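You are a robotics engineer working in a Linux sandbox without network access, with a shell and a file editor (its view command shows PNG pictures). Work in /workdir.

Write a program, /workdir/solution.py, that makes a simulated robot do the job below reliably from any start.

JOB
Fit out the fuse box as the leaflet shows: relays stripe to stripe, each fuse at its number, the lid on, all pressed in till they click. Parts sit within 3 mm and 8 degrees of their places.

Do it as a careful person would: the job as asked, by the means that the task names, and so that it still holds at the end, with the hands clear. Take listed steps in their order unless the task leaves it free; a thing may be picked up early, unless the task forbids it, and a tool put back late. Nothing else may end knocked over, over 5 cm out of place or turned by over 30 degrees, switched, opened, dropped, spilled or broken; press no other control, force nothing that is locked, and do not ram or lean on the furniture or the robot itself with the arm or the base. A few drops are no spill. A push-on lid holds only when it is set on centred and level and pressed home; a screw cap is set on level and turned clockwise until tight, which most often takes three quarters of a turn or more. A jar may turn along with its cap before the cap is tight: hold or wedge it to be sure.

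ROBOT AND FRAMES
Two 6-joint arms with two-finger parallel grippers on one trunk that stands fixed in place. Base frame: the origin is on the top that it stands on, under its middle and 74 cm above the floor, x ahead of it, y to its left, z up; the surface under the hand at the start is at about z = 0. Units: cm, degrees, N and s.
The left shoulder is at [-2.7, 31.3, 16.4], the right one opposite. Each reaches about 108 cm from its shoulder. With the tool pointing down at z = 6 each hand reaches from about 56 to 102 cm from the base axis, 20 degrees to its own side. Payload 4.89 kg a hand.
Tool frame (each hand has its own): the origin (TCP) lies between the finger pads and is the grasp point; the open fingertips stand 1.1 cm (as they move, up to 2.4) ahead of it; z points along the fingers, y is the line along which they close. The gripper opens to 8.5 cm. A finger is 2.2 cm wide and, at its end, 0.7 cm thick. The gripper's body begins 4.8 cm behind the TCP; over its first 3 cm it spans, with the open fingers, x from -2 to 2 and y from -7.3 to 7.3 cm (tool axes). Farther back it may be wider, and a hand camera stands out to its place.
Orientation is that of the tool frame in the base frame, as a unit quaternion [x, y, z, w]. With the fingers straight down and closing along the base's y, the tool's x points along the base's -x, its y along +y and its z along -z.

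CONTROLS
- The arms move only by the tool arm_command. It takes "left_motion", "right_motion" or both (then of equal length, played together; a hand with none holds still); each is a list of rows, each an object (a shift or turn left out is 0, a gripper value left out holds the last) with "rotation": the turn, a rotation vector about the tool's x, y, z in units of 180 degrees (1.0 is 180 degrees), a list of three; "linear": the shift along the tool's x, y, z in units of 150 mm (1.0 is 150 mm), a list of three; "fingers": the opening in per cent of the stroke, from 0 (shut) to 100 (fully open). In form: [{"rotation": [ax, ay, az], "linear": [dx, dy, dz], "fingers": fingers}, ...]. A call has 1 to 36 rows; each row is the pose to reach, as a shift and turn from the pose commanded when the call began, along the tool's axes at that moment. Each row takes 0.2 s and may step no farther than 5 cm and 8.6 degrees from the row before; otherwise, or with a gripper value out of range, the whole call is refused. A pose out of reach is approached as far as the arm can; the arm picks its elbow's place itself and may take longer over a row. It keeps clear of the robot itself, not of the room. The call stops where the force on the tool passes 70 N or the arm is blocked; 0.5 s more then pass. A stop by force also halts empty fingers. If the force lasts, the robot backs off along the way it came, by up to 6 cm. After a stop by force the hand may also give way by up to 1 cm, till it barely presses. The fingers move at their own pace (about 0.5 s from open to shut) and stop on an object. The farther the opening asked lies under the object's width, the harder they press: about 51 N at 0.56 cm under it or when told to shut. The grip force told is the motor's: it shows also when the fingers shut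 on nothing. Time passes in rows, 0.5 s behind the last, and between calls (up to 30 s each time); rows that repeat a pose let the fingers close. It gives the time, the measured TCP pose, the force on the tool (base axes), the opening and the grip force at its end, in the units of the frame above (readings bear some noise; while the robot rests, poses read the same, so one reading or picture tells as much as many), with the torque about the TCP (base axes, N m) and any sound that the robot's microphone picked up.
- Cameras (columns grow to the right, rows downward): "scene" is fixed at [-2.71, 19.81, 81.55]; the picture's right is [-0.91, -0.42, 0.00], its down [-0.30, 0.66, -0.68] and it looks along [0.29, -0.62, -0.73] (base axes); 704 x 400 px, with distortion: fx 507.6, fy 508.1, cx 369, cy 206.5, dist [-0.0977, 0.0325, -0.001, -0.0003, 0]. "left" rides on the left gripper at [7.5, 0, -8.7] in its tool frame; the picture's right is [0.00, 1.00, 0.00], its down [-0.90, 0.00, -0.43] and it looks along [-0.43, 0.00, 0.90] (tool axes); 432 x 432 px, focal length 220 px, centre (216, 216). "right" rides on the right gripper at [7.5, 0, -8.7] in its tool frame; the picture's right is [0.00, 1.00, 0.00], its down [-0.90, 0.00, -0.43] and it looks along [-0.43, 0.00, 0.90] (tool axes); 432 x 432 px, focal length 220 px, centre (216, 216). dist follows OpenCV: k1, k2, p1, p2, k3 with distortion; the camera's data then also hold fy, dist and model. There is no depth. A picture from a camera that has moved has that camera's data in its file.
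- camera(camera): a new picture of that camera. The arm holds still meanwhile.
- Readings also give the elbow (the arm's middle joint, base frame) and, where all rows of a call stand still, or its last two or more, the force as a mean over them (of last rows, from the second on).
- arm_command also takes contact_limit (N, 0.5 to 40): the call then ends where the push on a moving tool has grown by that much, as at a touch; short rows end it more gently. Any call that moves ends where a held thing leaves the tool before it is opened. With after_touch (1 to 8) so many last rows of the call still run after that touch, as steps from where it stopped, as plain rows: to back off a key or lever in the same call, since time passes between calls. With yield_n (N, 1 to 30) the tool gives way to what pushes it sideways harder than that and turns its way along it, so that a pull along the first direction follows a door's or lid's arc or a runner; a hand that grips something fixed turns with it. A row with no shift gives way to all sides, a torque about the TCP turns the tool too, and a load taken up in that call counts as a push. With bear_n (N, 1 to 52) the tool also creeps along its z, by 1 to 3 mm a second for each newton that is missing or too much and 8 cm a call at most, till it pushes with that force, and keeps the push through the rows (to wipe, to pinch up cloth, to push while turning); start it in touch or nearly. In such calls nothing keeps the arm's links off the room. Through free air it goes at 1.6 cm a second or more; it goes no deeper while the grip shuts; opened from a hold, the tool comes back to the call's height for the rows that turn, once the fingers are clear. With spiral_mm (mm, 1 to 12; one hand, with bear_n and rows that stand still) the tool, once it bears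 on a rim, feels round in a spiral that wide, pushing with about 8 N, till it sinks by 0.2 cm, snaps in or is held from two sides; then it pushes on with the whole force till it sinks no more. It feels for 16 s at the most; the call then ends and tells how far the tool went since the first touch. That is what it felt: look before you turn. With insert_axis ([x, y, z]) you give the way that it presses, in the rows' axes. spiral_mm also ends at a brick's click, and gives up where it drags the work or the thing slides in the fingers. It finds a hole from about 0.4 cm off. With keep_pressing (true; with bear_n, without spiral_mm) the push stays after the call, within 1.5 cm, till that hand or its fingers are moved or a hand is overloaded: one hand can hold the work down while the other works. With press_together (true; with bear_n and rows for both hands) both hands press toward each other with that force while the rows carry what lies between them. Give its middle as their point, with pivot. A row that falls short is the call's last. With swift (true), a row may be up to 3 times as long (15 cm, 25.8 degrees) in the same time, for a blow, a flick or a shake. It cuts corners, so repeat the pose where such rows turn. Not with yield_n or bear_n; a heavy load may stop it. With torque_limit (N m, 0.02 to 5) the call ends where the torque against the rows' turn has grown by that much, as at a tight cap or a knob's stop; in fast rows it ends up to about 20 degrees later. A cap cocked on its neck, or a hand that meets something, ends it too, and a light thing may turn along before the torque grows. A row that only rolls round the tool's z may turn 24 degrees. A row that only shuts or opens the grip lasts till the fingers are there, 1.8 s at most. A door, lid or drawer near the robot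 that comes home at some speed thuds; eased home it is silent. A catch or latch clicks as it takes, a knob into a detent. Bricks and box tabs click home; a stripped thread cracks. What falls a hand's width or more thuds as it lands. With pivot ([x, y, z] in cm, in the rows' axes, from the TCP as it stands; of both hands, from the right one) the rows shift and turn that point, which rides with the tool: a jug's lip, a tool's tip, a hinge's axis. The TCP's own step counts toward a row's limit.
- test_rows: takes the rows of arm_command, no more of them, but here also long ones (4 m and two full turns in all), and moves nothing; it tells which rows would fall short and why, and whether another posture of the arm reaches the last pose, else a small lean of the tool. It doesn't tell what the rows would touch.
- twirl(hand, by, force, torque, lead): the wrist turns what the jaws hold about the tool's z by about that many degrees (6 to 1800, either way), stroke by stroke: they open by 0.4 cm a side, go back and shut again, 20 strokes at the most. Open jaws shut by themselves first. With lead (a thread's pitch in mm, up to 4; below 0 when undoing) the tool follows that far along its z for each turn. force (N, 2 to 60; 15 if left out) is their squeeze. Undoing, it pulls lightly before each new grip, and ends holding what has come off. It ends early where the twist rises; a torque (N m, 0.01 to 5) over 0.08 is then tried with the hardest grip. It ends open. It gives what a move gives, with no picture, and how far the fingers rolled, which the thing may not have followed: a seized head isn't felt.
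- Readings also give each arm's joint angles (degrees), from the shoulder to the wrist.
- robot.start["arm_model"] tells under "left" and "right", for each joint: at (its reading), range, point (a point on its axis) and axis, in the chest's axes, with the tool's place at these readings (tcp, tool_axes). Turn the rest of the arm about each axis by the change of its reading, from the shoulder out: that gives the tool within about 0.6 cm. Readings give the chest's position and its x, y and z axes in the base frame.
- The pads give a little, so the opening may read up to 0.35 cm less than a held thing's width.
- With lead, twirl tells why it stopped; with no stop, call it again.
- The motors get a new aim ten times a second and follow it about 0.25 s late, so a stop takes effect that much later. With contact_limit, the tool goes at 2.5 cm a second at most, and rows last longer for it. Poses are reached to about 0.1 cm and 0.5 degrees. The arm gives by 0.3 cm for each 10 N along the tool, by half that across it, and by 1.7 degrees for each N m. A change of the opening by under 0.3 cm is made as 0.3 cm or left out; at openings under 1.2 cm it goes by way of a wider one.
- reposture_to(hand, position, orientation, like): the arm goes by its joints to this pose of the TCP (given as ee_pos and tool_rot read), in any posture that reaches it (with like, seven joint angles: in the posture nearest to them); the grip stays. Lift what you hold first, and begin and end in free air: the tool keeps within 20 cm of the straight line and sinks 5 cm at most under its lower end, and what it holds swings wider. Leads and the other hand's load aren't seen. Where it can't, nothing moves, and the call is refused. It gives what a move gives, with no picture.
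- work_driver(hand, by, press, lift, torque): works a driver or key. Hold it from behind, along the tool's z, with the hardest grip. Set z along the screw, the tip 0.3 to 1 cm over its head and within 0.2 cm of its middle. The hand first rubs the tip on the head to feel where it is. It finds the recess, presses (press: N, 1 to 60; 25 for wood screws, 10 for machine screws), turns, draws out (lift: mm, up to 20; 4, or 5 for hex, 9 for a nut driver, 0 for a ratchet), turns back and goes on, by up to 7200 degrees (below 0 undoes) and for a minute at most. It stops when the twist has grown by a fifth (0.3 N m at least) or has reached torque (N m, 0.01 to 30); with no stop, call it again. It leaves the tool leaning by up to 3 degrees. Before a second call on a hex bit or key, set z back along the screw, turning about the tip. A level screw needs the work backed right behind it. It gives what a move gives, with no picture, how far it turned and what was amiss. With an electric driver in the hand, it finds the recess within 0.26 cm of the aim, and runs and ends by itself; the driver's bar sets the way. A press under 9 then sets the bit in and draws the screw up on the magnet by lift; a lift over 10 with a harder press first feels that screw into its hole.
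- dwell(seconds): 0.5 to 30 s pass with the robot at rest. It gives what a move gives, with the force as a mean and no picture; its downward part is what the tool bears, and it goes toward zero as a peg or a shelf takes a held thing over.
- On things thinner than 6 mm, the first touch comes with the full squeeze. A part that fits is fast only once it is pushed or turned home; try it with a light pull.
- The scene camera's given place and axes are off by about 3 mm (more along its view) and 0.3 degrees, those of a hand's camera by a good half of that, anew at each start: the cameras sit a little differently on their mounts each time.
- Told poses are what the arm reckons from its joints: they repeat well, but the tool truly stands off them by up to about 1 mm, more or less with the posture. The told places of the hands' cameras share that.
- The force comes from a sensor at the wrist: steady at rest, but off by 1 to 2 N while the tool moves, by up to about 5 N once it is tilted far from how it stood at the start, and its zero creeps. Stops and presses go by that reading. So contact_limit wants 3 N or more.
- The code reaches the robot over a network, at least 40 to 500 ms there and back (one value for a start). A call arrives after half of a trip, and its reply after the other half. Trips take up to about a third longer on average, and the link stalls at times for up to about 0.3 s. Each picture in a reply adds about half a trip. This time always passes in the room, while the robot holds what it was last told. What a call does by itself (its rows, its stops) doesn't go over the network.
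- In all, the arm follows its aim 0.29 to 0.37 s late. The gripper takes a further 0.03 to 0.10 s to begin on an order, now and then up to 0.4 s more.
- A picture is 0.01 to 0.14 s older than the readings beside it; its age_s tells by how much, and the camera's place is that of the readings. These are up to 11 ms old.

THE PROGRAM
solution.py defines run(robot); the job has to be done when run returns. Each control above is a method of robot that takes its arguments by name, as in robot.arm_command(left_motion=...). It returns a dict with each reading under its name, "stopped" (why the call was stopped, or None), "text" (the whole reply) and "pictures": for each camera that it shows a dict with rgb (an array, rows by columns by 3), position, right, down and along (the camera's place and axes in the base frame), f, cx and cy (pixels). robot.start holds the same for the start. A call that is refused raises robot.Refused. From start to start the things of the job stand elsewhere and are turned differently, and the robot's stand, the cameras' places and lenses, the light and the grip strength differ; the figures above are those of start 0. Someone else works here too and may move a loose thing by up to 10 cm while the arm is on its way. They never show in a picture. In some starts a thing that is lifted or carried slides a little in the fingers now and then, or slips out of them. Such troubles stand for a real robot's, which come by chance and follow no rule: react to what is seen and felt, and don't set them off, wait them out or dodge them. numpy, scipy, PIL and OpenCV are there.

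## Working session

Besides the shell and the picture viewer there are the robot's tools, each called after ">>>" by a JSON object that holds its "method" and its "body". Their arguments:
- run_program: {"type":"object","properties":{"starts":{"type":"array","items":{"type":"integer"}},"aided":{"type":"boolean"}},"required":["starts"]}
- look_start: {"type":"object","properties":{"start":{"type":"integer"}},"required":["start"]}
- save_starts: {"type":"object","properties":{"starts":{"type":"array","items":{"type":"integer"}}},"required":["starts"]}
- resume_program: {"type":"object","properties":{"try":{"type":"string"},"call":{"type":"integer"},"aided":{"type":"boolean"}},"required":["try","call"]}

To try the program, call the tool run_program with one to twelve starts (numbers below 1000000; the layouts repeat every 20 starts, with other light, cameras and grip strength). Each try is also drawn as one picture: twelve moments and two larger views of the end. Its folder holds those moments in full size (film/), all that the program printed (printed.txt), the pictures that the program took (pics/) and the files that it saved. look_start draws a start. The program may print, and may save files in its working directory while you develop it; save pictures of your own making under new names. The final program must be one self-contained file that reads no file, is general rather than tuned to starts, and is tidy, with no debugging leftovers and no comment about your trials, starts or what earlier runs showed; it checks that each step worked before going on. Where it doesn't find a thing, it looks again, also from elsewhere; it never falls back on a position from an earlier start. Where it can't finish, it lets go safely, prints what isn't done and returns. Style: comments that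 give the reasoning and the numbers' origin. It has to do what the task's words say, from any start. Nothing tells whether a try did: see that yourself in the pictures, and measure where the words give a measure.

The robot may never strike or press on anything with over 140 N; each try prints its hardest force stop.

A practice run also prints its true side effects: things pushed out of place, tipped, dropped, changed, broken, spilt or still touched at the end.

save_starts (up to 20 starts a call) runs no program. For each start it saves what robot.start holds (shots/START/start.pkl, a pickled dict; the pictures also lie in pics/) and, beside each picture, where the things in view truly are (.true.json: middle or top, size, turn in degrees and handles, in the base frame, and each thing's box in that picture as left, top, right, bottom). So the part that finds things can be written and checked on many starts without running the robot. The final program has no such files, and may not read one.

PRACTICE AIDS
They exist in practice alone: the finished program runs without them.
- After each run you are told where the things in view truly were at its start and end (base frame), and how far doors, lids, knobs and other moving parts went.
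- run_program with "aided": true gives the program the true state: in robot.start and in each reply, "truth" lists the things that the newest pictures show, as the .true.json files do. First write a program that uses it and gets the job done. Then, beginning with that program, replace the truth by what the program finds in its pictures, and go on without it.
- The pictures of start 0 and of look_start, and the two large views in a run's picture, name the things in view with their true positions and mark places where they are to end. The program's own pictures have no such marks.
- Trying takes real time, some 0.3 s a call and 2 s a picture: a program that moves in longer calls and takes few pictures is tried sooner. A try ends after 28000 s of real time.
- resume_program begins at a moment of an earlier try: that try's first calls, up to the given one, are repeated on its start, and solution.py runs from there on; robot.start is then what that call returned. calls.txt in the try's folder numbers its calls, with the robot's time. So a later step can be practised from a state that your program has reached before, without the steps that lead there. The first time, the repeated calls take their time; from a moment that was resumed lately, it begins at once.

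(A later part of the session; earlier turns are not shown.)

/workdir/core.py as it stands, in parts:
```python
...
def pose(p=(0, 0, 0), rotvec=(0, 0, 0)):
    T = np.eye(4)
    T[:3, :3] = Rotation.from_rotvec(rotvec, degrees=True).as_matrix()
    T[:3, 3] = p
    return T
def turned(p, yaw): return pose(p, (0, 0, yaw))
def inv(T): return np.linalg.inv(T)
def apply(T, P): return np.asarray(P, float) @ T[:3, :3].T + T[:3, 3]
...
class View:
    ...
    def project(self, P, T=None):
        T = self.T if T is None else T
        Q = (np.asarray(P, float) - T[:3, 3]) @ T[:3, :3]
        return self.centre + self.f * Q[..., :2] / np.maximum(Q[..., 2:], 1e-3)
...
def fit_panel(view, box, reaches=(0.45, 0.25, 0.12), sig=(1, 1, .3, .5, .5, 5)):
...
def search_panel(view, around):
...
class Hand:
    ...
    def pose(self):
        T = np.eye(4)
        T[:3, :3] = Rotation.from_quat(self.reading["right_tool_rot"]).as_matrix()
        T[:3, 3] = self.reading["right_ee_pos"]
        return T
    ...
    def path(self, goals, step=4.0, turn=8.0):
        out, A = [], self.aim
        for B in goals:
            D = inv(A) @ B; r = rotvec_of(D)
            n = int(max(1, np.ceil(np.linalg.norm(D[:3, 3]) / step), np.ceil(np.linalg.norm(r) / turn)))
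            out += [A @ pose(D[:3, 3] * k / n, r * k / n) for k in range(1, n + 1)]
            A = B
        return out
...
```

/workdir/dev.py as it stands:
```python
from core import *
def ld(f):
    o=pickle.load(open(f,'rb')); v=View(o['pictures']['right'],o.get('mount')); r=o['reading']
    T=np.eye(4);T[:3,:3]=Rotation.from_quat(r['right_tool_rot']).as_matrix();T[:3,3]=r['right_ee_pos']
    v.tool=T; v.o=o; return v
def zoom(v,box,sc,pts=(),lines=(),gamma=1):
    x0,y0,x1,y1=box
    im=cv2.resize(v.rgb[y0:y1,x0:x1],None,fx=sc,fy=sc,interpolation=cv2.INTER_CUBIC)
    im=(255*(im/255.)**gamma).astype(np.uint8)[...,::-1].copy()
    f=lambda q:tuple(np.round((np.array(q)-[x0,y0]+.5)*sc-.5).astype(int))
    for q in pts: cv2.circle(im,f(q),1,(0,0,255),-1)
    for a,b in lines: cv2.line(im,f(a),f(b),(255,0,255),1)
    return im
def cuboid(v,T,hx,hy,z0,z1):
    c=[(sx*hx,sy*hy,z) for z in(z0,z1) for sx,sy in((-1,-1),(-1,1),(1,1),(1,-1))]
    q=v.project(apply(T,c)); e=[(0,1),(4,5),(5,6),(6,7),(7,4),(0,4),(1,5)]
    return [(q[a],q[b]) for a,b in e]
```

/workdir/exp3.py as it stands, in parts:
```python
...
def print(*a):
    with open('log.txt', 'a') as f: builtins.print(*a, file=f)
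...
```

```bash
cd /workdir && cat runs/010_start14/log.txt | cut -c1-420
```

```text
{'stopped': None, 'text': "right hand would fall short: row 1, 2 (row 1: the arm would meet the robot's body; short by 12.9 cm and 0.0 degrees; another posture of the arm reaches the last pose)", 'right hand would fall short': "row 1, 2 (row 1: the arm would meet the robot's body; short by 12.9 cm and 0.0 degrees; another posture of the arm reaches the last pose)", 'truth': [{'name': 'orange fuse', 'centre': [16.9, -
{'stopped': None, 'text': 'every row is in reach', 'every row is in reach': '', 'truth': [{'name': 'orange fuse', 'centre': [16.9, -27.3, 2.3], 'size': [1.0, 3.0, 3.4], 'yaw': -90.0, 'tilt': 0, 'foot_top_z': [0.6, 4.0]}, {'name': 'yellow fuse', 'centre': [16.9, -17.7, 2.3], 'size': [1.0, 3.0, 3.4], 'yaw': -90.0, 'tilt': 0, 'foot_top_z': [0.6, 4.0]}, {'name': 'blue fuse', 'centre': [23.1, -22.5, 2.3], 'size': [1.0, 3.
== black relay [-0.12  0.16]
   hover black relay (array([-0.22, -0.04, -2.29]), -90.0, 0) w 2.79
   hover at [33.62, -39.36, 9.69] err [-0.04  0.08  0.01] [ 0. -0.  0.] F [0.4, -0.3, -0.2] w 2.79 45.9  {}
   spiral 5.5s at [33.73, -39.57, 7.46] err [ 0.07 -0.13 -2.22] [-0.1  0.3  0.2] F [-0.3, 0.1, 2.3] w 2.79 45.7 stopped in row 3 (right hand): it sank and bears again, or is held from two sides; the commanded pose is now the measured one {'the right tool went since the first touch': [0.11, -0.2, -1.1], 'heard': 'snap', 'stopped in row 3 (right hand)': 'it sank and bears again, or is held from two sides; the commanded
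   after black relay (array([-0.23, -0.03, -2.26]), -90.0, 0) w 2.79
   relax at [33.73, -39.56, 7.46] err [0.   0.01 0.  ] [-0.1  0.3  0.2] F [0.1, 0.1, 0.2] w 2.79 45.4  {}
   END {'centre': [33.5, -39.6, 5.2], 'yaw': -90.0, 'tilt': 0}
== grey relay [ 0.02 -0.2 ]
   hover grey relay (array([-0.15, -0.03, -2.28]), -90.0, 0) w 2.79
   hover at [33.75, -45.17, 9.68] err [-0.05  0.03  0.  ] [0.  0.3 0.2] F [0.2, -0.1, -0.4] w 2.79 45.6  {}
   spiral 6.1s at [33.78, -44.99, 7.49] err [-0.02  0.21 -2.19] [ 0.4  2.  -0.3] F [0.4, 0.2, 1.9] w 2.79 45.7 stopped in row 3 (right hand): it sank and bears again, or is held from two sides; the commanded pose is now the measured one {'the right tool went since the first touch': [-0.01, 0.19, -1.06], 'heard': 'snap', 'stopped in row 3 (right hand)': 'it sank and bears again, or is held from two sides; the commande
   after grey relay (array([-0.28, -0.01, -2.29]), -90.0, 2) w 2.79
   relax at [33.7, -45.0, 7.5] err [-0.08 -0.01  0.01] [0.4 0.4 0.1] F [-4.4, 0.2, 1.6] w 2.79 45.6  {}
   END {'centre': [33.5, -45.0, 5.2], 'yaw': -90.0, 'tilt': 0}
== black relay [0.4 0. ]
   hover black relay (array([-0.17, -0.02, -2.2 ]), -90.0, 0) w 2.79
   hover at [34.17, -50.38, 9.7] err [-0.01  0.02  0.02] [ 0.1  0.1 -0. ] F [0.1, -0.3, -0.3] w 2.79 45.7  {}
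   spiral 10.3s at [33.76, -50.37, 7.36] err [-0.42  0.03 -2.32] [0.2 0.8 0.1] F [0.7, -0.9, 0.7] w 2.79 45.8 stopped in row 3 (right hand): it sank and bears again, or is held from two sides; the commanded pose is now the measured one {'the right tool went since the first touch': [-0.42, 0.06, -1.09], 'heard': 'snap', 'stopped in row 3 (right hand)': 'it sank and bears again, or is held from two sides; the commanded
   after black relay (array([-0.26, -0.03, -2.16]), -90.0, 1) w 2.79
   relax at [33.73, -50.36, 7.37] err [-0.03  0.01  0.01] [0.1 0.3 0.1] F [-0.3, -0.5, 0.1] w 2.79 45.3  {}
   END {'centre': [33.5, -50.4, 5.2], 'yaw': -90.0, 'tilt': 0}
== orange fuse [-0.32 -0.24]
   hover orange fuse (array([-0.88,  0.01, -2.11]), -90.0, 0) w 0.91
   hover at [28.38, -38.51, 9.21] err [-0.04 -0.02 -0.07] [-0.  -0.1 -0.1] F [1.6, -1.6, -0.4] w 0.91 46.2  {}
   spiral 6.9s at [28.72, -38.23, 6.94] err [ 0.3   0.26 -2.34] [0.  0.6 0.1] F [1.2, -1.4, 1.6] w 0.91 45.8 stopped in row 3 (right hand): it sank and bears again, or is held from two sides; the commanded pose is now the measured one {'the right tool went since the first touch': [0.36, 0.26, -1.22], 'heard': 'snap', 'stopped in row 3 (right hand)': 'it sank and bears again, or is held from two sides; the commanded p
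   after orange fuse (array([-0.92, -0.07, -2.04]), -90.0, 0) w 0.91
   relax at [28.7, -38.24, 6.95] err [-0.02 -0.01  0.01] [0.3 0.4 0.1] F [1.4, -1.6, 0.3] w 0.91 45.8  {}
   END {'centre': [27.8, -38.3, 4.9], 'yaw': -90.0, 'tilt': 0}
== yellow fuse [-0.32 -0.24]
   hover yellow fuse (array([-0.32, -0.03, -2.35]), -90.0, 0) w 0.91
   hover at [27.82, -41.17, 9.55] err [-0.06  0.02  0.  ] [0.1 0.2 0.2] F [0.7, -0.6, 0.1] w 0.91 45.8  {}
   spiral 6.6s at [28.2, -40.94, 7.28] err [ 0.32  0.25 -2.27] [0.1 0.3 0.1] F [0.0, -0.3, 1.1] w 0.91 45.5 stopped in row 3 (right hand): it sank and bears again, or is held from two sides; the commanded pose is now the measured one {'the right tool went since the first touch': [0.34, 0.26, -1.2], 'heard': 'snap', 'stopped in row 3 (right hand)': 'it sank and bears again, or is held from two sides; the commanded pos
   after yellow fuse (array([-0.4 , -0.06, -2.38]), -90.0, 0) w 0.91
   relax at [28.2, -40.93, 7.28] err [0.   0.01 0.  ] [0.  0.3 0.1] F [0.1, -0.9, 0.0] w 0.91 45.5  {}
   END {'centre': [27.8, -41.0, 4.9], 'yaw': -90.0, 'tilt': 0}
== blue fuse [0.37 0.14]
   hover blue fuse (array([-0.39,  0.04, -2.31]), -90.0, 0) w 0.91
   hover at [28.59, -43.54, 9.51] err [ 0.01 -0.03 -0.04] [0.2 0.1 0.1] F [0.2, -0.9, -0.1] w 0.91 45.7  {}
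   spiral 7.5s at [28.2, -43.6, 7.22] err [-0.38 -0.09 -2.33] [-0.1  0.6  0. ] F [0.1, -0.1, 2.1] w 0.91 45.6 stopped in row 3 (right hand): it sank and bears again, or is held from two sides; the commanded pose is now the measured one {'the right tool went since the first touch': [-0.38, -0.09, -1.19], 'heard': 'snap', 'stopped in row 3 (right hand)': 'it sank and bears again, or is held from two sides; the commande
   after blue fuse (array([-0.4 , -0.1 , -2.32]), -90.0, 0) w 0.91
   relax at [28.19, -43.62, 7.22] err [-0.01 -0.02  0.  ] [0.1 0.3 0.1] F [0.1, -0.8, 0.3] w 0.91 45.6  {}
   END {'centre': [27.8, -43.7, 4.9], 'yaw': -90.0, 'tilt': 0}
== green fuse [0.1  0.17]
   hover green fuse (array([-0.37, -0.04, -2.34]), -90.0, 1) w 0.91
   hover at [28.27, -46.16, 9.54] err [-0.04  0.02 -0.01] [0.1 0.3 0.1] F [0.6, -0.5, -0.2] w 0.91 45.6  {}
   spiral 7.8s at [28.13, -46.34, 7.27] err [-0.18 -0.16 -2.28] [0.5 0.3 0.1] F [0.2, -0.6, 0.6] w 0.91 45.6 stopped in row 3 (right hand): it sank and bears again, or is held from two sides; the commanded pose is now the measured one {'the right tool went since the first touch': [-0.13, -0.05, -0.95], 'heard': 'snap', 'stopped in row 3 (right hand)': 'it sank and bears again, or is held from two sides; the commanded
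   after green fuse (array([-0.33, -0.06, -2.37]), -90.0, 0) w 0.91
   relax at [28.13, -46.32, 7.28] err [0.   0.02 0.01] [0.1 0.2 0.1] F [0.3, 0.1, -0.2] w 0.91 45.5  {}
   END {'centre': [27.8, -46.3, 4.9], 'yaw': -90.0, 'tilt': 0}
== brown fuse [-0.09 -0.18]
   hover brown fuse (array([-0.3 , -0.01, -2.41]), -90.0, 1) w 0.91
   hover at [28.1, -49.29, 9.51] err [-0.02 -0.06 -0.04] [ 0.4 -0.1  0.1] F [0.3, -0.2, -0.3] w 0.91 45.6  {}
   spiral 4.8s at [28.17, -49.05, 7.33] err [ 0.05  0.18 -2.22] [0.4 0.3 0.1] F [0.4, -0.8, 0.4] w 0.91 45.9 stopped in row 3 (right hand): it sank and bears again, or is held from two sides; the commanded pose is now the measured one {'the right tool went since the first touch': [0.05, 0.08, -0.86], 'heard': 'snap', 'stopped in row 3 (right hand)': 'it sank and bears again, or is held from two sides; the commanded p
   after brown fuse (array([-0.37, -0.05, -2.43]), -90.0, 1) w 0.91
   relax at [28.17, -49.03, 7.34] err [0.   0.02 0.01] [0.  0.2 0.1] F [0.7, -0.1, -0.1] w 0.91 45.9  {}
   END {'centre': [27.8, -49.1, 4.9], 'yaw': -90.0, 'tilt': 0}
== red fuse [ 0. -0.]
   hover red fuse (array([-0.41, -0.04, -2.33]), -90.0, 1) w 0.91
   hover at [28.21, -51.76, 9.53] err [ 0.   -0.01 -0.02] [0.  0.2 0.1] F [0.9, -0.4, 0.0] w 0.91 46.2  {}
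   spiral 5.2s at [28.24, -51.72, 7.26] err [ 0.03  0.03 -2.29] [-0.1  0.3 -0.1] F [0.3, -1.1, 0.6] w 0.91 45.5 stopped in row 3 (right hand): it sank and bears again, or is held from two sides; the commanded pose is now the measured one {'the right tool went since the first touch': [0.01, 0.02, -0.76], 'heard': 'snap', 'stopped in row 3 (right hand)': 'it sank and bears again, or is held from two sides; the commande
   after red fuse (array([-0.44, -0.08, -2.36]), -90.0, 0) w 0.91
   relax at [28.24, -51.72, 7.26] err [0. 0. 0.] [-0.   0.3 -0.1] F [0.1, -0.6, 0.0] w 0.91 45.7  {}
   END {'centre': [27.8, -51.8, 4.9], 'yaw': -90.0, 'tilt': 0}
== lid
   look fuse box lid (array([  0.99,  -5.03, -14.58]), -91.0, 0) w 8.47
   pre fuse box lid (array([ 0.  ,  0.03, -7.86]), -91.0, 0) w 4.05
  down at [30.95, -71.08, 7.2] err [-0.05  0.02 -0.1 ] [0.1 0.2 0. ] F [-0.3, -0.2, 0.2] w 4.05 0.1  {}
   grip fuse box lid (array([ 0.05, -0.04, -3.9 ]), -91.0, 0) w 1.6
   hover fuse box lid (array([ 0.  ,  0.06, -3.99]), -90.0, 0) w 1.6
  probe (0, 0) T [-0.03, 0.01, 0.03] at [30.0, -45.05, 11.05] err [ 0.   -0.05 -0.05] [ 0.   0.2 -0. ] F [-0.5, 0.7, -1.3] w 1.6 46.3  {}
  probe (0.1, 0.0) T [-0.03, 0.16, 0.04] at [30.07, -45.01, 11.08] err [-0.03 -0.01 -0.02] [-0.2  0.5 -0. ] F [-3.0, -0.6, -0.9] w 1.6 45.7  {}
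  probe (-0.1, 0.0) T [-0.01, -0.06, 0.03] at [29.94, -45.04, 11.06] err [ 0.04 -0.04 -0.04] [-0.1  0.1 -0. ] F [-0.3, 0.2, -1.2] w 1.6 45.8  {}
  probe (0.0, 0.1) T [-0.06, -0.01, 0.03] at [29.99, -44.96, 11.16] err [-0.01 -0.06  0.06] [-0.2  0.1 -0. ] F [-1.0, -1.5, -1.2] w 1.6 45.6  {}
  probe (0.0, -0.1) T [0.02, 0.06, 0.03] at [29.98, -45.08, 11.07] err [-0.02  0.02 -0.03] [ 0.2  0.2 -0. ] F [-0.6, 1.3, -1.1] w 1.6 45.9  {}
  probe (0.2, 0.0) T [-0.04, 0.24, 0.05] at [30.14, -44.99, 11.09] err [-0.06  0.01 -0.01] [-0.2  0.6 -0. ] F [-4.6, -0.7, -1.2] w 1.6 44.9  {}
  probe (-0.2, 0.0) T [0.04, -0.26, 0.04] at [29.86, -45.02, 11.13] err [ 0.06 -0.02  0.03] [-0.1 -0.4 -0.2] F [2.9, -0.1, -1.2] w 1.6 45.8  {}
  probe (0.0, 0.2) T [-0.29, -0.01, 0.03] at [30.03, -44.94, 11.12] err [ 0.03 -0.14  0.02] [-0.3  0.2 -0. ] F [-1.5, -4.2, -0.9] w 1.6 45.1  {}
  probe (0.0, -0.2) T [0.19, 0.02, 0.03] at [29.98, -45.16, 11.07] err [-0.02  0.04 -0.03] [ 0.6  0.1 -0. ] F [-0.5, 2.4, -1.4] w 1.6 45.6  {}
  probe (0.3, 0.0) T [-0.03, 0.25, 0.03] at [30.13, -45.05, 11.11] err [-0.17 -0.05  0.01] [ 0.2  0.7 -0. ] F [-4.5, -0.5, -1.0] w 1.6 45.7  {}
  probe (-0.3, 0.0) T [-0.04, -0.37, 0.03] at [29.8, -45.04, 11.1] err [ 0.1  -0.04  0.  ] [ 0.2 -0.6 -0. ] F [4.7, -0.5, -0.8] w 1.6 45.9  {}
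  probe (0.0, 0.3) T [-0.45, 0.06, 0.29] at [30.02, -44.85, 11.21] err [ 0.02 -0.15  0.11] [-0.8  0.2 -0. ] F [0.1, -4.1, 1.3] w 1.6 45.8  {}
  probe (0.0, -0.3) T [0.57, 0.0, 0.06] at [30.04, -45.25, 11.23] err [0.04 0.05 0.13] [ 1.2  0.1 -0. ] F [-3.4, 2.7, 4.5] w 1.6 45.6  {}
  probe (0.5, 0.0) T [-0.13, 0.49, -0.1] at [30.56, -45.04, 11.48] err [ 0.06 -0.04  0.38] [ 0.1  0.9 -0.2] F [1.7, 3.1, 9.4] w 1.6 46.2  {}
  probe (-0.5, 0.0) T [-0.29, -0.41, 0.25] at [29.58, -45.03, 11.39] err [ 0.08 -0.03  0.29] [ 0.1 -0.7 -0. ] F [2.1, 0.9, 1.3] w 1.6 45.3  {}
  probe (0.0, 0.5) T [-0.56, -0.11, -0.1] at [30.05, -44.57, 11.36] err [ 0.05 -0.07  0.26] [-0.7  0.1 -0. ] F [-2.3, 2.8, 7.6] w 1.6 46.2  {}
  probe (0.0, -0.5) T [0.66, 0.04, 0.14] at [30.09, -45.59, 11.49] err [ 0.09 -0.09  0.39] [1.3 0.2 0.2] F [-2.2, -3.7, 10.9] w 1.6 46.0  {}
[ 0.07023263 -0.29166312]
   spiral 4.3s at [29.98, -45.07, 10.78] err [-0.09  0.22 -1.42] [ 0.9  0.2 -0. ] F [-1.8, 0.6, 1.9] w 1.6 46.0 stopped in row 3 (right hand): it sank and bears again, or is held from two sides; the commanded pose is now the measured one {'the right tool went since the first touch': [-0.17, 0.29, -0.75], 'heard': 'snap', 'stopped in row 3 (right hand)': 'it sank and bears again, or is held from two sides; the command
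   TRUE fuse box lid [30.0, -45.0, 6.9] -90.0 0 [3.6, 10.1]
```

```bash
cd /workdir && grep -E "==|spiral|after|probe|TRUE" runs/010_start15/log.txt | cut -c1-400
```

```text
== black relay [ 0.03 -0.2 ]
   spiral 6.8s at [33.93, -39.62, 7.55] err [ 0.12  0.18 -2.13] [ 0.4  2.1 -0.2] F [0.7, 1.1, 2.1] w 2.79 54.8 stopped in row 3 (right hand): it sank and bears again, or is held from two sides; the commanded pose is now the measured one {'the right tool went since the first touch': [0.07, 0.22, -1.05], 'heard': 'snap', 'stopped in row 3 (right hand)': 'it sank and bears again, or is held from two 
   after black relay (array([-0.33,  0.02, -2.35]), -90.0, 2) w 2.79
== grey relay [0. 0.]
   spiral 6.2s at [33.83, -45.02, 7.34] err [ 0.05 -0.02 -2.34] [0.5 0.9 0.1] F [-0.7, 0.5, 2.1] w 2.79 55.0 stopped in row 3 (right hand): it sank and bears again, or is held from two sides; the commanded pose is now the measured one {'the right tool went since the first touch': [0.04, -0.03, -0.7], 'heard': 'snap', 'stopped in row 3 (right hand)': 'it sank and bears again, or is held from two si
   after grey relay (array([-0.33,  0.02, -2.14]), -90.0, 1) w 2.79
== black relay [-0.38 -0.14]
   spiral 8.0s at [33.83, -50.45, 7.41] err [ 0.43  0.09 -2.27] [0.4 0.9 0.4] F [-0.5, 0.3, 1.5] w 2.79 54.9 stopped in row 3 (right hand): it sank and bears again, or is held from two sides; the commanded pose is now the measured one {'the right tool went since the first touch': [0.41, 0.11, -1.08], 'heard': 'snap', 'stopped in row 3 (right hand)': 'it sank and bears again, or is held from two si
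   after black relay (array([-0.33,  0.05, -2.21]), -90.0, 1) w 2.79
== orange fuse [-0.29  0.07]
   spiral 7.1s at [28.72, -38.23, 6.98] err [ 0.27 -0.05 -2.3 ] [ 0.1  1.  -0. ] F [0.0, 1.2, 2.7] w 0.92 54.5 stopped in row 3 (right hand): it sank and bears again, or is held from two sides; the commanded pose is now the measured one {'the right tool went since the first touch': [0.34, -0.05, -1.21], 'heard': 'snap', 'stopped in row 3 (right hand)': 'it sank and bears again, or is held from two
   after orange fuse (array([-0.92, -0.07, -2.08]), -90.0, 1) w 0.92
== yellow fuse [-0.29  0.08]
   spiral 8.6s at [28.15, -40.92, 7.26] err [ 0.23 -0.05 -2.29] [-0.2  0.6  0. ] F [-1.6, -0.9, 1.9] w 0.92 54.6 stopped in row 3 (right hand): it sank and bears again, or is held from two sides; the commanded pose is now the measured one {'the right tool went since the first touch': [0.15, -0.01, -0.94], 'heard': 'snap', 'stopped in row 3 (right hand)': 'it sank and bears again, or is held from t
   after yellow fuse (array([-0.35,  0.02, -2.36]), -90.0, 1) w 0.92
== blue fuse [-0.  0.]
   spiral 6.6s at [28.22, -43.66, 7.16] err [ 0.01 -0.01 -2.39] [-0.1  0.5  0. ] F [-1.0, 0.9, 2.3] w 0.92 54.7 stopped in row 3 (right hand): it sank and bears again, or is held from two sides; the commanded pose is now the measured one {'the right tool went since the first touch': [0.0, -0.01, -0.88], 'heard': 'snap', 'stopped in row 3 (right hand)': 'it sank and bears again, or is held from two
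   after blue fuse (array([-0.42, -0.04, -2.26]), -90.0, 0) w 0.92
== green fuse [-0.  0.]
   spiral 5.2s at [28.23, -46.36, 7.33] err [ 0.02 -0.01 -2.22] [0.2 0.4 0.1] F [0.5, -0.7, 1.5] w 0.92 54.5 stopped in row 3 (right hand): it sank and bears again, or is held from two sides; the commanded pose is now the measured one {'the right tool went since the first touch': [-0.01, -0.02, -0.88], 'heard': 'snap', 'stopped in row 3 (right hand)': 'it sank and bears again, or is held from two 
   after green fuse (array([-0.43, -0.04, -2.43]), -90.0, 0) w 0.92
== brown fuse [-0.24  0.19]
   spiral 7.1s at [28.14, -49.1, 7.15] err [ 0.17 -0.24 -2.4 ] [ 0.  -0.1  0.1] F [0.4, 0.9, 3.0] w 0.92 55.2 stopped in row 3 (right hand): it sank and bears again, or is held from two sides; the commanded pose is now the measured one {'the right tool went since the first touch': [0.18, -0.23, -1.21], 'heard': 'snap', 'stopped in row 3 (right hand)': 'it sank and bears again, or is held from two 
   after brown fuse (array([-0.34,  0.  , -2.25]), -90.0, 0) w 0.92
== red fuse [-0.16  0.12]
   spiral 5.3s at [28.18, -51.75, 7.15] err [ 0.13 -0.12 -2.4 ] [-0.2  0.1  0. ] F [0.0, 0.3, 3.5] w 0.92 54.6 stopped in row 3 (right hand): it sank and bears again, or is held from two sides; the commanded pose is now the measured one {'the right tool went since the first touch': [0.08, -0.04, -0.96], 'heard': 'snap', 'stopped in row 3 (right hand)': 'it sank and bears again, or is held from two
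   after red fuse (array([-0.38,  0.05, -2.25]), -90.0, 0) w 0.92
== lid
  probe (0, 0) T [-0.14, -0.04, 0.02] at [30.03, -45.02, 11.06] err [ 0.03 -0.02 -0.04] [ 0.1 -0.1 -0.2] F [0.6, 0.7, -0.4] w 1.6 54.3  {}
  probe (0.1, 0.0) T [-0.07, 0.09, 0.03] at [30.1, -45.04, 11.1] err [ 0.   -0.04  0.  ] [ 0.2  0.  -0.2] F [0.1, 0.6, 0.0] w 1.6 54.9  {}
  probe (-0.1, 0.0) T [-0.07, -0.21, 0.08] at [29.96, -45.02, 11.08] err [ 0.06 -0.02 -0.02] [ 0.2 -0.5 -0.1] F [3.3, 0.0, -0.2] w 1.6 54.7  {}
  probe (0.0, 0.1) T [-0.27, -0.04, 0.02] at [30.01, -44.97, 11.12] err [ 0.01 -0.07  0.02] [-0.2 -0.3 -0.2] F [2.2, -1.6, -0.1] w 1.6 54.8  {}
  probe (0.0, -0.1) T [-0.01, -0.05, 0.01] at [30.04, -45.1, 11.1] err [0.04 0.   0.  ] [ 0.2 -0.2 -0.2] F [0.8, 1.6, -0.7] w 1.6 54.8  {}
  probe (0.2, 0.0) T [-0.05, 0.16, 0.05] at [30.14, -45.03, 11.1] err [-0.06 -0.03  0.  ] [ 0.1  0.1 -0.2] F [-1.2, 0.5, -0.4] w 1.6 54.9  {}
  probe (-0.2, 0.0) T [-0.15, -0.4, 0.04] at [29.91, -44.99, 11.1] err [0.11 0.01 0.  ] [-0.2 -0.8 -0. ] F [5.5, -0.3, 0.0] w 1.6 54.5  {}
  probe (0.0, 0.2) T [-0.39, 0.09, 0.05] at [30.0, -44.87, 11.26] err [ 0.   -0.07  0.16] [-0.7  0.1 -0. ] F [1.8, -2.0, 3.8] w 1.6 55.1  {}
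  probe (0.0, -0.2) T [0.15, -0.13, 0.0] at [30.02, -45.16, 11.03] err [ 0.02  0.04 -0.07] [ 0.5 -0.2 -0.2] F [1.0, 4.2, -0.1] w 1.6 55.0  {}
  probe (0.3, 0.0) T [-0.14, 0.26, 0.02] at [30.21, -45.02, 11.06] err [-0.09 -0.02 -0.04] [-0.1  0.6 -0. ] F [-4.0, 0.3, -0.2] w 1.6 55.4  {}
  probe (-0.3, 0.0) T [-0.18, -0.48, 0.12] at [29.84, -45.04, 11.25] err [ 0.14 -0.04  0.15] [-0.2 -1.  -0. ] F [3.7, 0.3, 4.4] w 1.6 54.6  {}
  probe (0.0, 0.3) T [-0.58, 0.07, 0.02] at [30.02, -44.79, 11.22] err [ 0.02 -0.09  0.12] [-1.   0.2 -0. ] F [-0.7, -2.4, 3.1] w 1.6 54.8  {}
  probe (0.0, -0.3) T [0.25, -0.07, 0.0] at [30.05, -45.17, 11.03] err [ 0.05  0.13 -0.07] [ 0.6 -0.1 -0.2] F [1.3, 3.5, -0.4] w 1.6 54.8  {}
  probe (0.5, 0.0) T [-0.31, 0.43, -0.15] at [30.55, -45.04, 11.43] err [ 0.05 -0.04  0.33] [-0.2  0.9 -0.2] F [1.4, 3.5, 9.9] w 1.6 54.3  {}
  probe (-0.5, 0.0) T [-0.18, -0.36, -0.06] at [29.54, -45.08, 11.43] err [ 0.04 -0.08  0.33] [-0.2 -0.8 -0. ] F [-2.8, 0.2, 10.1] w 1.6 54.8  {}
  probe (0.0, 0.5) T [-0.5, 0.09, -0.02] at [30.03, -44.51, 11.42] err [ 0.03 -0.01  0.32] [-1.1  0.1 -0. ] F [0.6, 3.0, 8.6] w 1.6 54.4  {}
  probe (0.0, -0.5) T [0.73, 0.19, 0.13] at [30.04, -45.58, 11.43] err [ 0.04 -0.08  0.33] [1.1 0.  0.2] F [-1.6, -2.6, 9.6] w 1.6 54.7  {}
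   spiral 4.1s at [30.08, -45.02, 10.79] err [ 0.22  0.25 -1.41] [0.  0.  0.2] F [-1.2, 0.4, 3.3] w 1.6 54.5 stopped in row 3 (right hand): it sank and bears again, or is held from two sides; the commanded pose is now the measured one {'the right tool went since the first touch': [0.09, 0.23, -0.6], 'heard': 'snap', 'stopped in row 3 (right hand)': 'it sank and bears again, or is held from two sid
   TRUE fuse box lid [30.0, -45.0, 6.9] -90.0 0 [3.6, 10.1]
```

```bash
cd /workdir
cat > /tmp/a.py <<'E'
import sys; sys.path.insert(0,'/workdir')
from dev import *
from scipy.optimize import minimize
def score(v,T,edges):
    gx=cv2.Sobel(v.grey,cv2.CV_32F,1,0)/8; gy=cv2.Sobel(v.grey,cv2.CV_32F,0,1)/8
    def f(T,edges):
        s=0
        for a,b in edges:
            q=v.project(apply(T,np.linspace(a,b,14)[1:-1])); d=q[-1]-q[0]; d/=np.linalg.norm(d)
            g=map_coordinates(gx,q.T[::-1],order=1)*d[1]-map_coordinates(gy,q.T[::-1],order=1)*d[0]
            s+=max(g.mean(),0)**.5
        return s
    return f
def pads(yi,yo,zb,zt,x=1.1):
    E=[]
    for s in (1,-1):
        c=[(x,s*yi,zb),(x,s*yi,zt),(x,s*yo,zt),(x,s*yo,zb)][::s]
        E+= [(c[(i+1)%4],c[i]) for i in range(4)]
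    return E
ims=[]
for s in range(2,14):
    v=ld(f'runs/009_start{s}/cal1.pkl')
    b,n=fit_panel(v,search_panel(v,(30,-45))[0],sig=(1,1,.3,.1,.1,5))
    e=b[:3,3]-(29.97,-45,4.3)
    v0=ld(f'runs/009_start{s}/s0.pkl'); v0.T=pose(-e)@v0.told
    print(s,e.round(2),v0.o['reading']['right_width'], (inv(v0.tool)@v0.T)[:3,3].round(2))
    E=pads(4.35,4.95,-2.65,1.1)
    if s<8: ims.append(zoom(v0,(60,235,372,335),4,lines=[tuple(v0.project(apply(v0.tool,[a,b]))) for a,b in E],gamma=.7))
cv2.imwrite('/tmp/m.png',np.vstack(ims[:4]))
E
python3 /tmp/a.py
```

```text
2 [ 0.09 -0.43  0.13] 8.53 [ 7.57  0.25 -8.53]
3 [-0.39 -0.18  0.18] 8.51 [ 7.19  0.07 -8.53]
4 [ 0.02 -0.27  0.34] 8.51 [ 7.41  0.11 -8.34]
5 [0.22 0.09 0.22] 8.52 [ 7.5  -0.06 -8.38]
6 [ 0.12 -0.06 -0.15] 8.53 [ 7.75 -0.02 -8.76]
7 [ 0.31  0.13 -0.09] 8.51 [ 7.71 -0.06 -8.72]
8 [-0.12  0.19  0.04] 8.51 [ 7.48  0.   -8.62]
9 [-0.18  0.11  0.3 ] 8.53 [ 7.36 -0.04 -8.37]
10 [-0.01  0.09  0.39] 8.51 [ 7.29 -0.1  -8.3 ]
11 [-0.21  0.18  0.14] 8.53 [ 7.29 -0.08 -8.53]
12 [-0.25 -0.29  0.13] 8.51 [ 7.28  0.09 -8.53]
13 [ 0.02  0.06 -0.12] 8.51 [ 7.39  0.02 -8.79]
```

View /tmp/m.png

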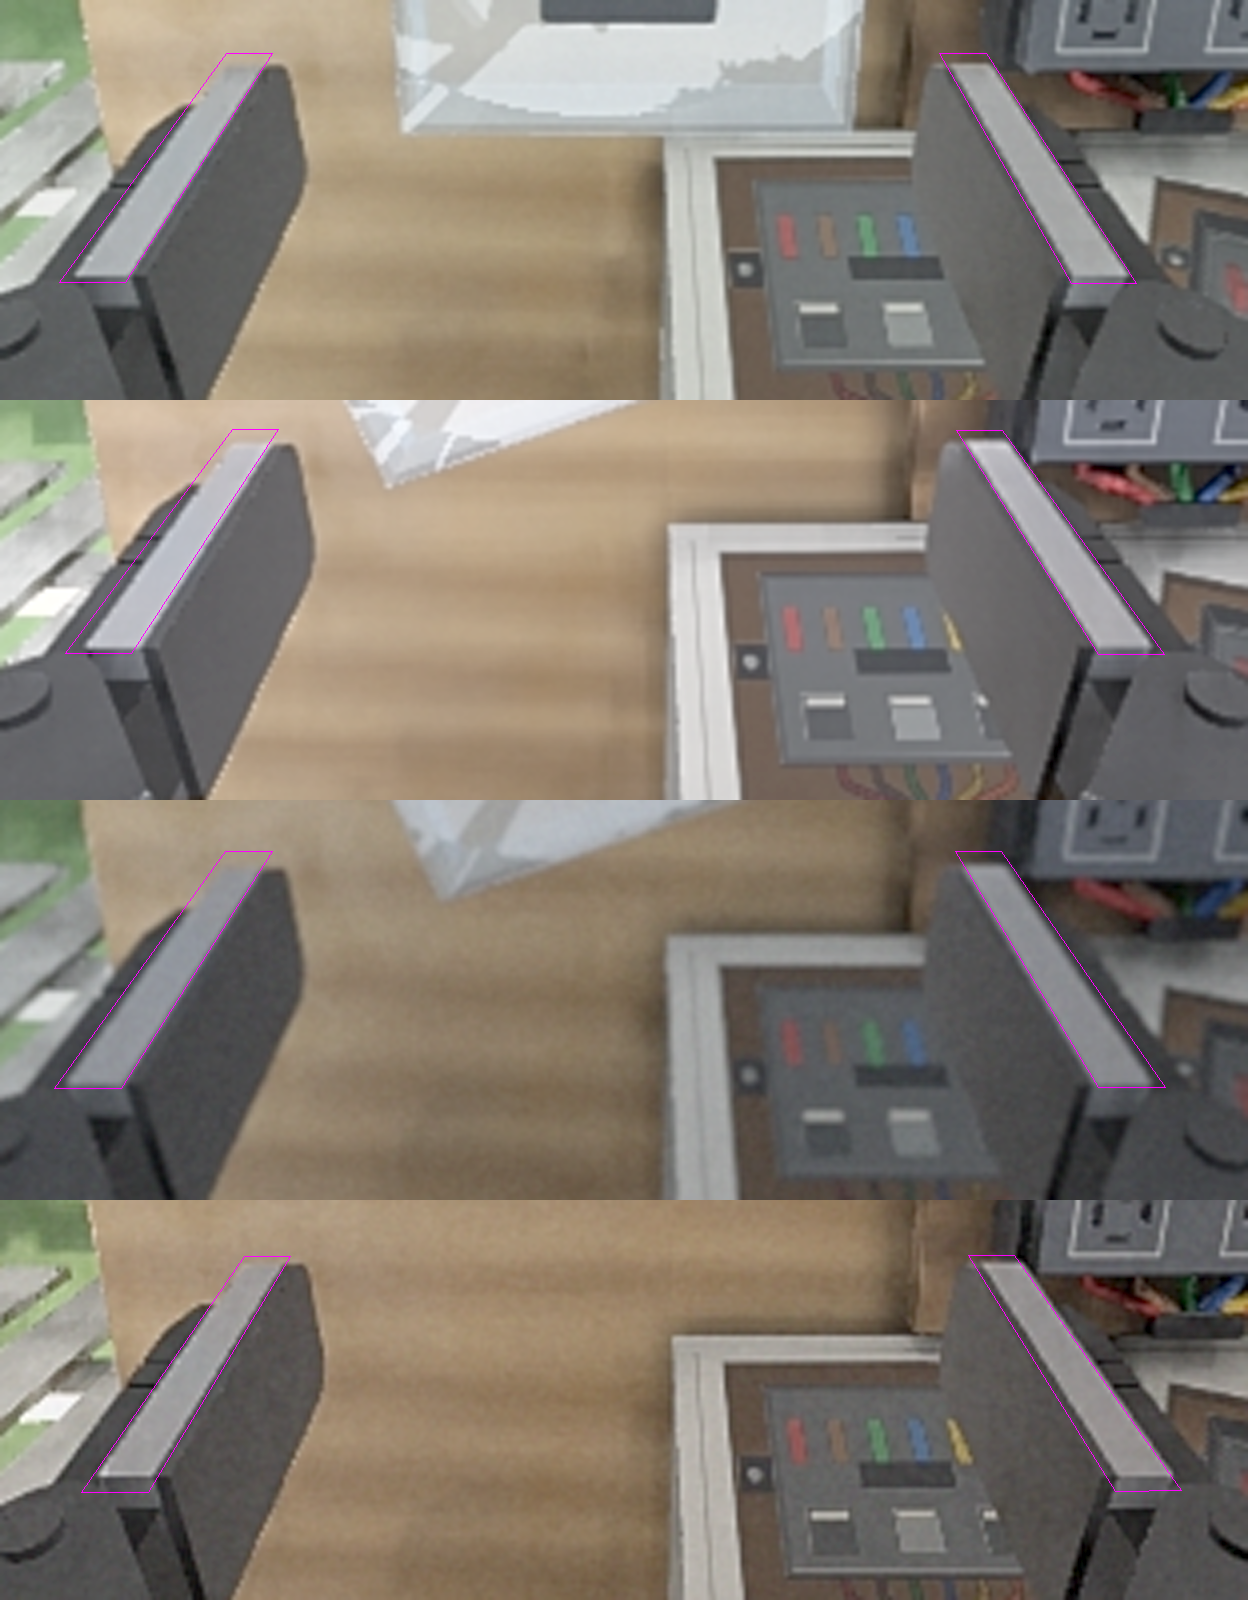

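```bash
cd /workdir && cat > vis.py <<'E'
from dev import *
import itertools
from scipy.optimize import minimize
def slopes(image):
    image = cv2.GaussianBlur(image.astype(np.float32), (0, 0), 0.7)
    image = image.reshape(*image.shape[:2], -1)
    return [cv2.Sobel(image, cv2.CV_32F, *d).reshape(image.shape) / 8 for d in ((1, 0), (0, 1))]
def sample(image, q):
    flat = q.reshape(len(q), -1, 2).astype(np.float32)
    return cv2.remap(image, flat, None, cv2.INTER_LINEAR).reshape(*q.shape[:-1], -1)
def edge_contrast(view, sl, frames, edges):
    """(frames, edges, channels): mean slope across each edge"""
    t = np.linspace(0.1, 0.9, 10)[:, None]
    edges = np.asarray(edges, float)
    P = edges[:, :1] * (1 - t) + edges[:, 1:] * t
    q = view.project(np.einsum("nij,epj->nepi", frames[:, :3, :3], P) + frames[:, None, None, :3, 3])
    d = q[:, :, -1] - q[:, :, 0]
    d /= np.linalg.norm(d, axis=-1, keepdims=True)
    gx, gy = (sample(s, q).mean(2) for s in sl)
    return gx * d[..., 1:] - gy * d[..., :1]
def grid_fit(score, frame, spans, step=(0.06, 0.06, 0.06, 2.0)):
    spans, step = np.array(spans, float), np.array(step, float)
    for _ in range(3):
        axes = [np.arange(-round(s / d), round(s / d) + 1) * d for s, d in zip(spans, step)]
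        x = np.stack(np.meshgrid(*axes), -1).reshape(-1, 4)
        moves = np.tile(np.eye(4), (len(x), 1, 1))
        moves[:, :3, :3] = Rotation.from_euler("z", x[:, 3:], degrees=True).as_matrix()
        moves[:, :3, 3] = x[:, :3]
        s = score(frame @ moves)
        frame = frame @ moves[s.argmax()]
        spans, step = np.minimum(spans, step), step / 3
    return frame, s.max()
def pads(yi,yo,zb,zt,x=1.1):
    E=[]
    for s in (1,-1):
        i0,i1,o1,o0=(x,s*yi,zb),(x,s*yi,zt),(x,s*yo,(zt+zb)/2),(x,s*yo,zb)
        om=(x,s*yo,zb+0.6*(zt-zb))
        E+= [e[::-s] for e in [(i0,i1),(om,o0),(o0,i0)]]
    return E
def fit_pads(v,geo):
    sl=slopes(v.grey); E=pads(*geo)
    return grid_fit(lambda F: np.sqrt(np.maximum(edge_contrast(v,sl,F,E)[...,0],0)).mean(1), v.tool,(.7,.7,.7,0))
E
cat > /tmp/a.py <<'E'
import sys,time; sys.path.insert(0,'/workdir')
from vis import *
V=[];Es=[]
for s in range(2,14):
    v=ld(f'runs/009_start{s}/cal1.pkl')
    b,n=fit_panel(v,search_panel(v,(30,-45))[0],sig=(1,1,.3,.1,.1,5))
    Es.append(b[:3,3]-(29.97,-45,4.3)); V.append(ld(f'runs/009_start{s}/s0.pkl'))
geo=[4.37,4.87,-2.6,0.8]
for it in range(2):
    t=time.time()
    R=[fit_pads(v,geo) for v in V]; print('t',(time.time()-t)/12)
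    D=np.array([r[0][:3,3]-v.tool[:3,3] for r,v in zip(R,V)])
    print(np.c_[D,np.array(Es)-D,[r[1] for r in R]].round(2)); print('mean D',D.mean(0).round(3),'res',(np.array(Es)-D).mean(0).round(3),(np.array(Es)-D).std(0).round(3))
    SL=[slopes(v.grey) for v in V]
    for w in np.arange(4.8,5.0,.02):
        print(round(w,2),np.mean([edge_contrast(v,sl,r[0][None],pads(geo[0],w,*geo[2:]))[0,:,0] for v,sl,r in zip(V,SL,R)],0).round(1))
    break
E
python3 /tmp/a.py
```

```text
t 0.1633959412574768
[[ 0.07 -0.41  0.14  0.02 -0.03 -0.01  5.26]
 [-0.38 -0.14  0.11 -0.01 -0.04  0.06  5.54]
 [ 0.04 -0.27  0.35 -0.02  0.01 -0.    4.39]
 [ 0.12  0.13  0.22  0.1  -0.03  0.01  5.05]
 [ 0.02 -0.03 -0.25  0.1  -0.02  0.11  6.08]
 [ 0.23  0.15 -0.13  0.07 -0.01  0.04  5.92]
 [-0.24  0.27 -0.02  0.12 -0.07  0.06  5.76]
 [-0.22  0.14  0.19  0.04 -0.03  0.1   5.35]
 [-0.02  0.09  0.37  0.02 -0.    0.02  4.35]
 [-0.19  0.16  0.05 -0.02  0.02  0.08  4.68]
 [-0.25 -0.26  0.1   0.01 -0.03  0.03  5.32]
 [ 0.02  0.04 -0.1   0.01  0.02 -0.02  4.99]]
mean D [-0.067 -0.012  0.085] res [ 0.037 -0.017  0.04 ] [0.047 0.026 0.041]
4.8 [26.6 13.  21.1 29.8 13.7 28.2]
4.82 [26.6 19.1 21.  29.8 20.5 28.1]
4.84 [26.6 24.9 20.7 29.8 27.  27.9]
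4.86 [26.6 28.8 20.4 29.8 31.6 27.5]
4.88 [26.6 29.9 19.9 29.8 33.  26.9]
4.9 [26.6 27.8 19.3 29.8 30.9 26.2]
4.92 [26.6 23.1 18.7 29.8 25.9 25.4]
4.94 [26.6 17.2 18.  29.8 19.2 24.5]
4.96 [26.6 11.3 17.3 29.8 12.7 23.7]
4.98 [26.6  6.5 16.6 29.8  7.2 22.8]
5.0 [26.6  3.1 16.  29.8  3.3 22. ]
```

```bash
cd /workdir
cat >> vis.py <<'E'
GEO=[4.37,4.875,-2.6,0.8]
_m={}
def mount_of(d):
    if d not in _m:
        v=ld(d+'/s0.pkl'); T,_=fit_pads(v,GEO)
        _m[d]=pose(-v.told[:3,:3].T@(T[:3,3]-v.tool[:3,3]))
    return _m[d]
def lc(s,n,run='009'):
    d=f'runs/{run}_start{s}'; v=ld(f'{d}/{n}.pkl'); v.T=v.told@mount_of(d); return v
def crop(v,p,r,sc,lines=(),gamma=.8):
    c=v.project(p).round().astype(int); c=np.clip(c,r,432-r)
    return zoom(v,(c[0]-r,c[1]-r,c[0]+r,c[1]+r),sc,lines=lines,gamma=gamma)
E
cat > /tmp/a.py <<'E'
import sys,time; sys.path.insert(0,'/workdir')
from vis import *
rows=[]
for s in (2,4,7):
    r=[]
    for n,xy,h,z in (('p0a',(14.5,-62.5),(1.4,1.4),(1.6,4.4)),('p1a',(14.5,-74.5),(1.4,1.4),(1.6,4.4)),('p3a',(16.9,-27.3),(1.5,.5),(1.7,4.)),('p7a',(23.1,-27.3),(1.5,.5),(1.7,4.))):
        v=lc(s,n); T=turned((*xy,0),0)
        r.append(crop(v,(*xy,3.5),40,5,cuboid(v,T,*h,*z) if s!=2 else ()))
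    rows.append(np.hstack(r))
r=[]
for s in (2,4,7,8):
    v=lc(s,'l2'); t=[t for t in v.o['truth'] if 'lid' in t['name']][0]
    T=turned((*t['centre'][:2],0),t['yaw'])
    r.append(crop(v,(*t['centre'][:2],6),66,3,cuboid(v,T,2.5,.8,5,6.5) if s!=2 else ())); r[-1]=cv2.resize(r[-1],(400,400))
rows.append(np.hstack(r))
cv2.imwrite('/tmp/m.png',np.vstack(rows))
E
python3 /tmp/a.py
```

```text
(no output)
```

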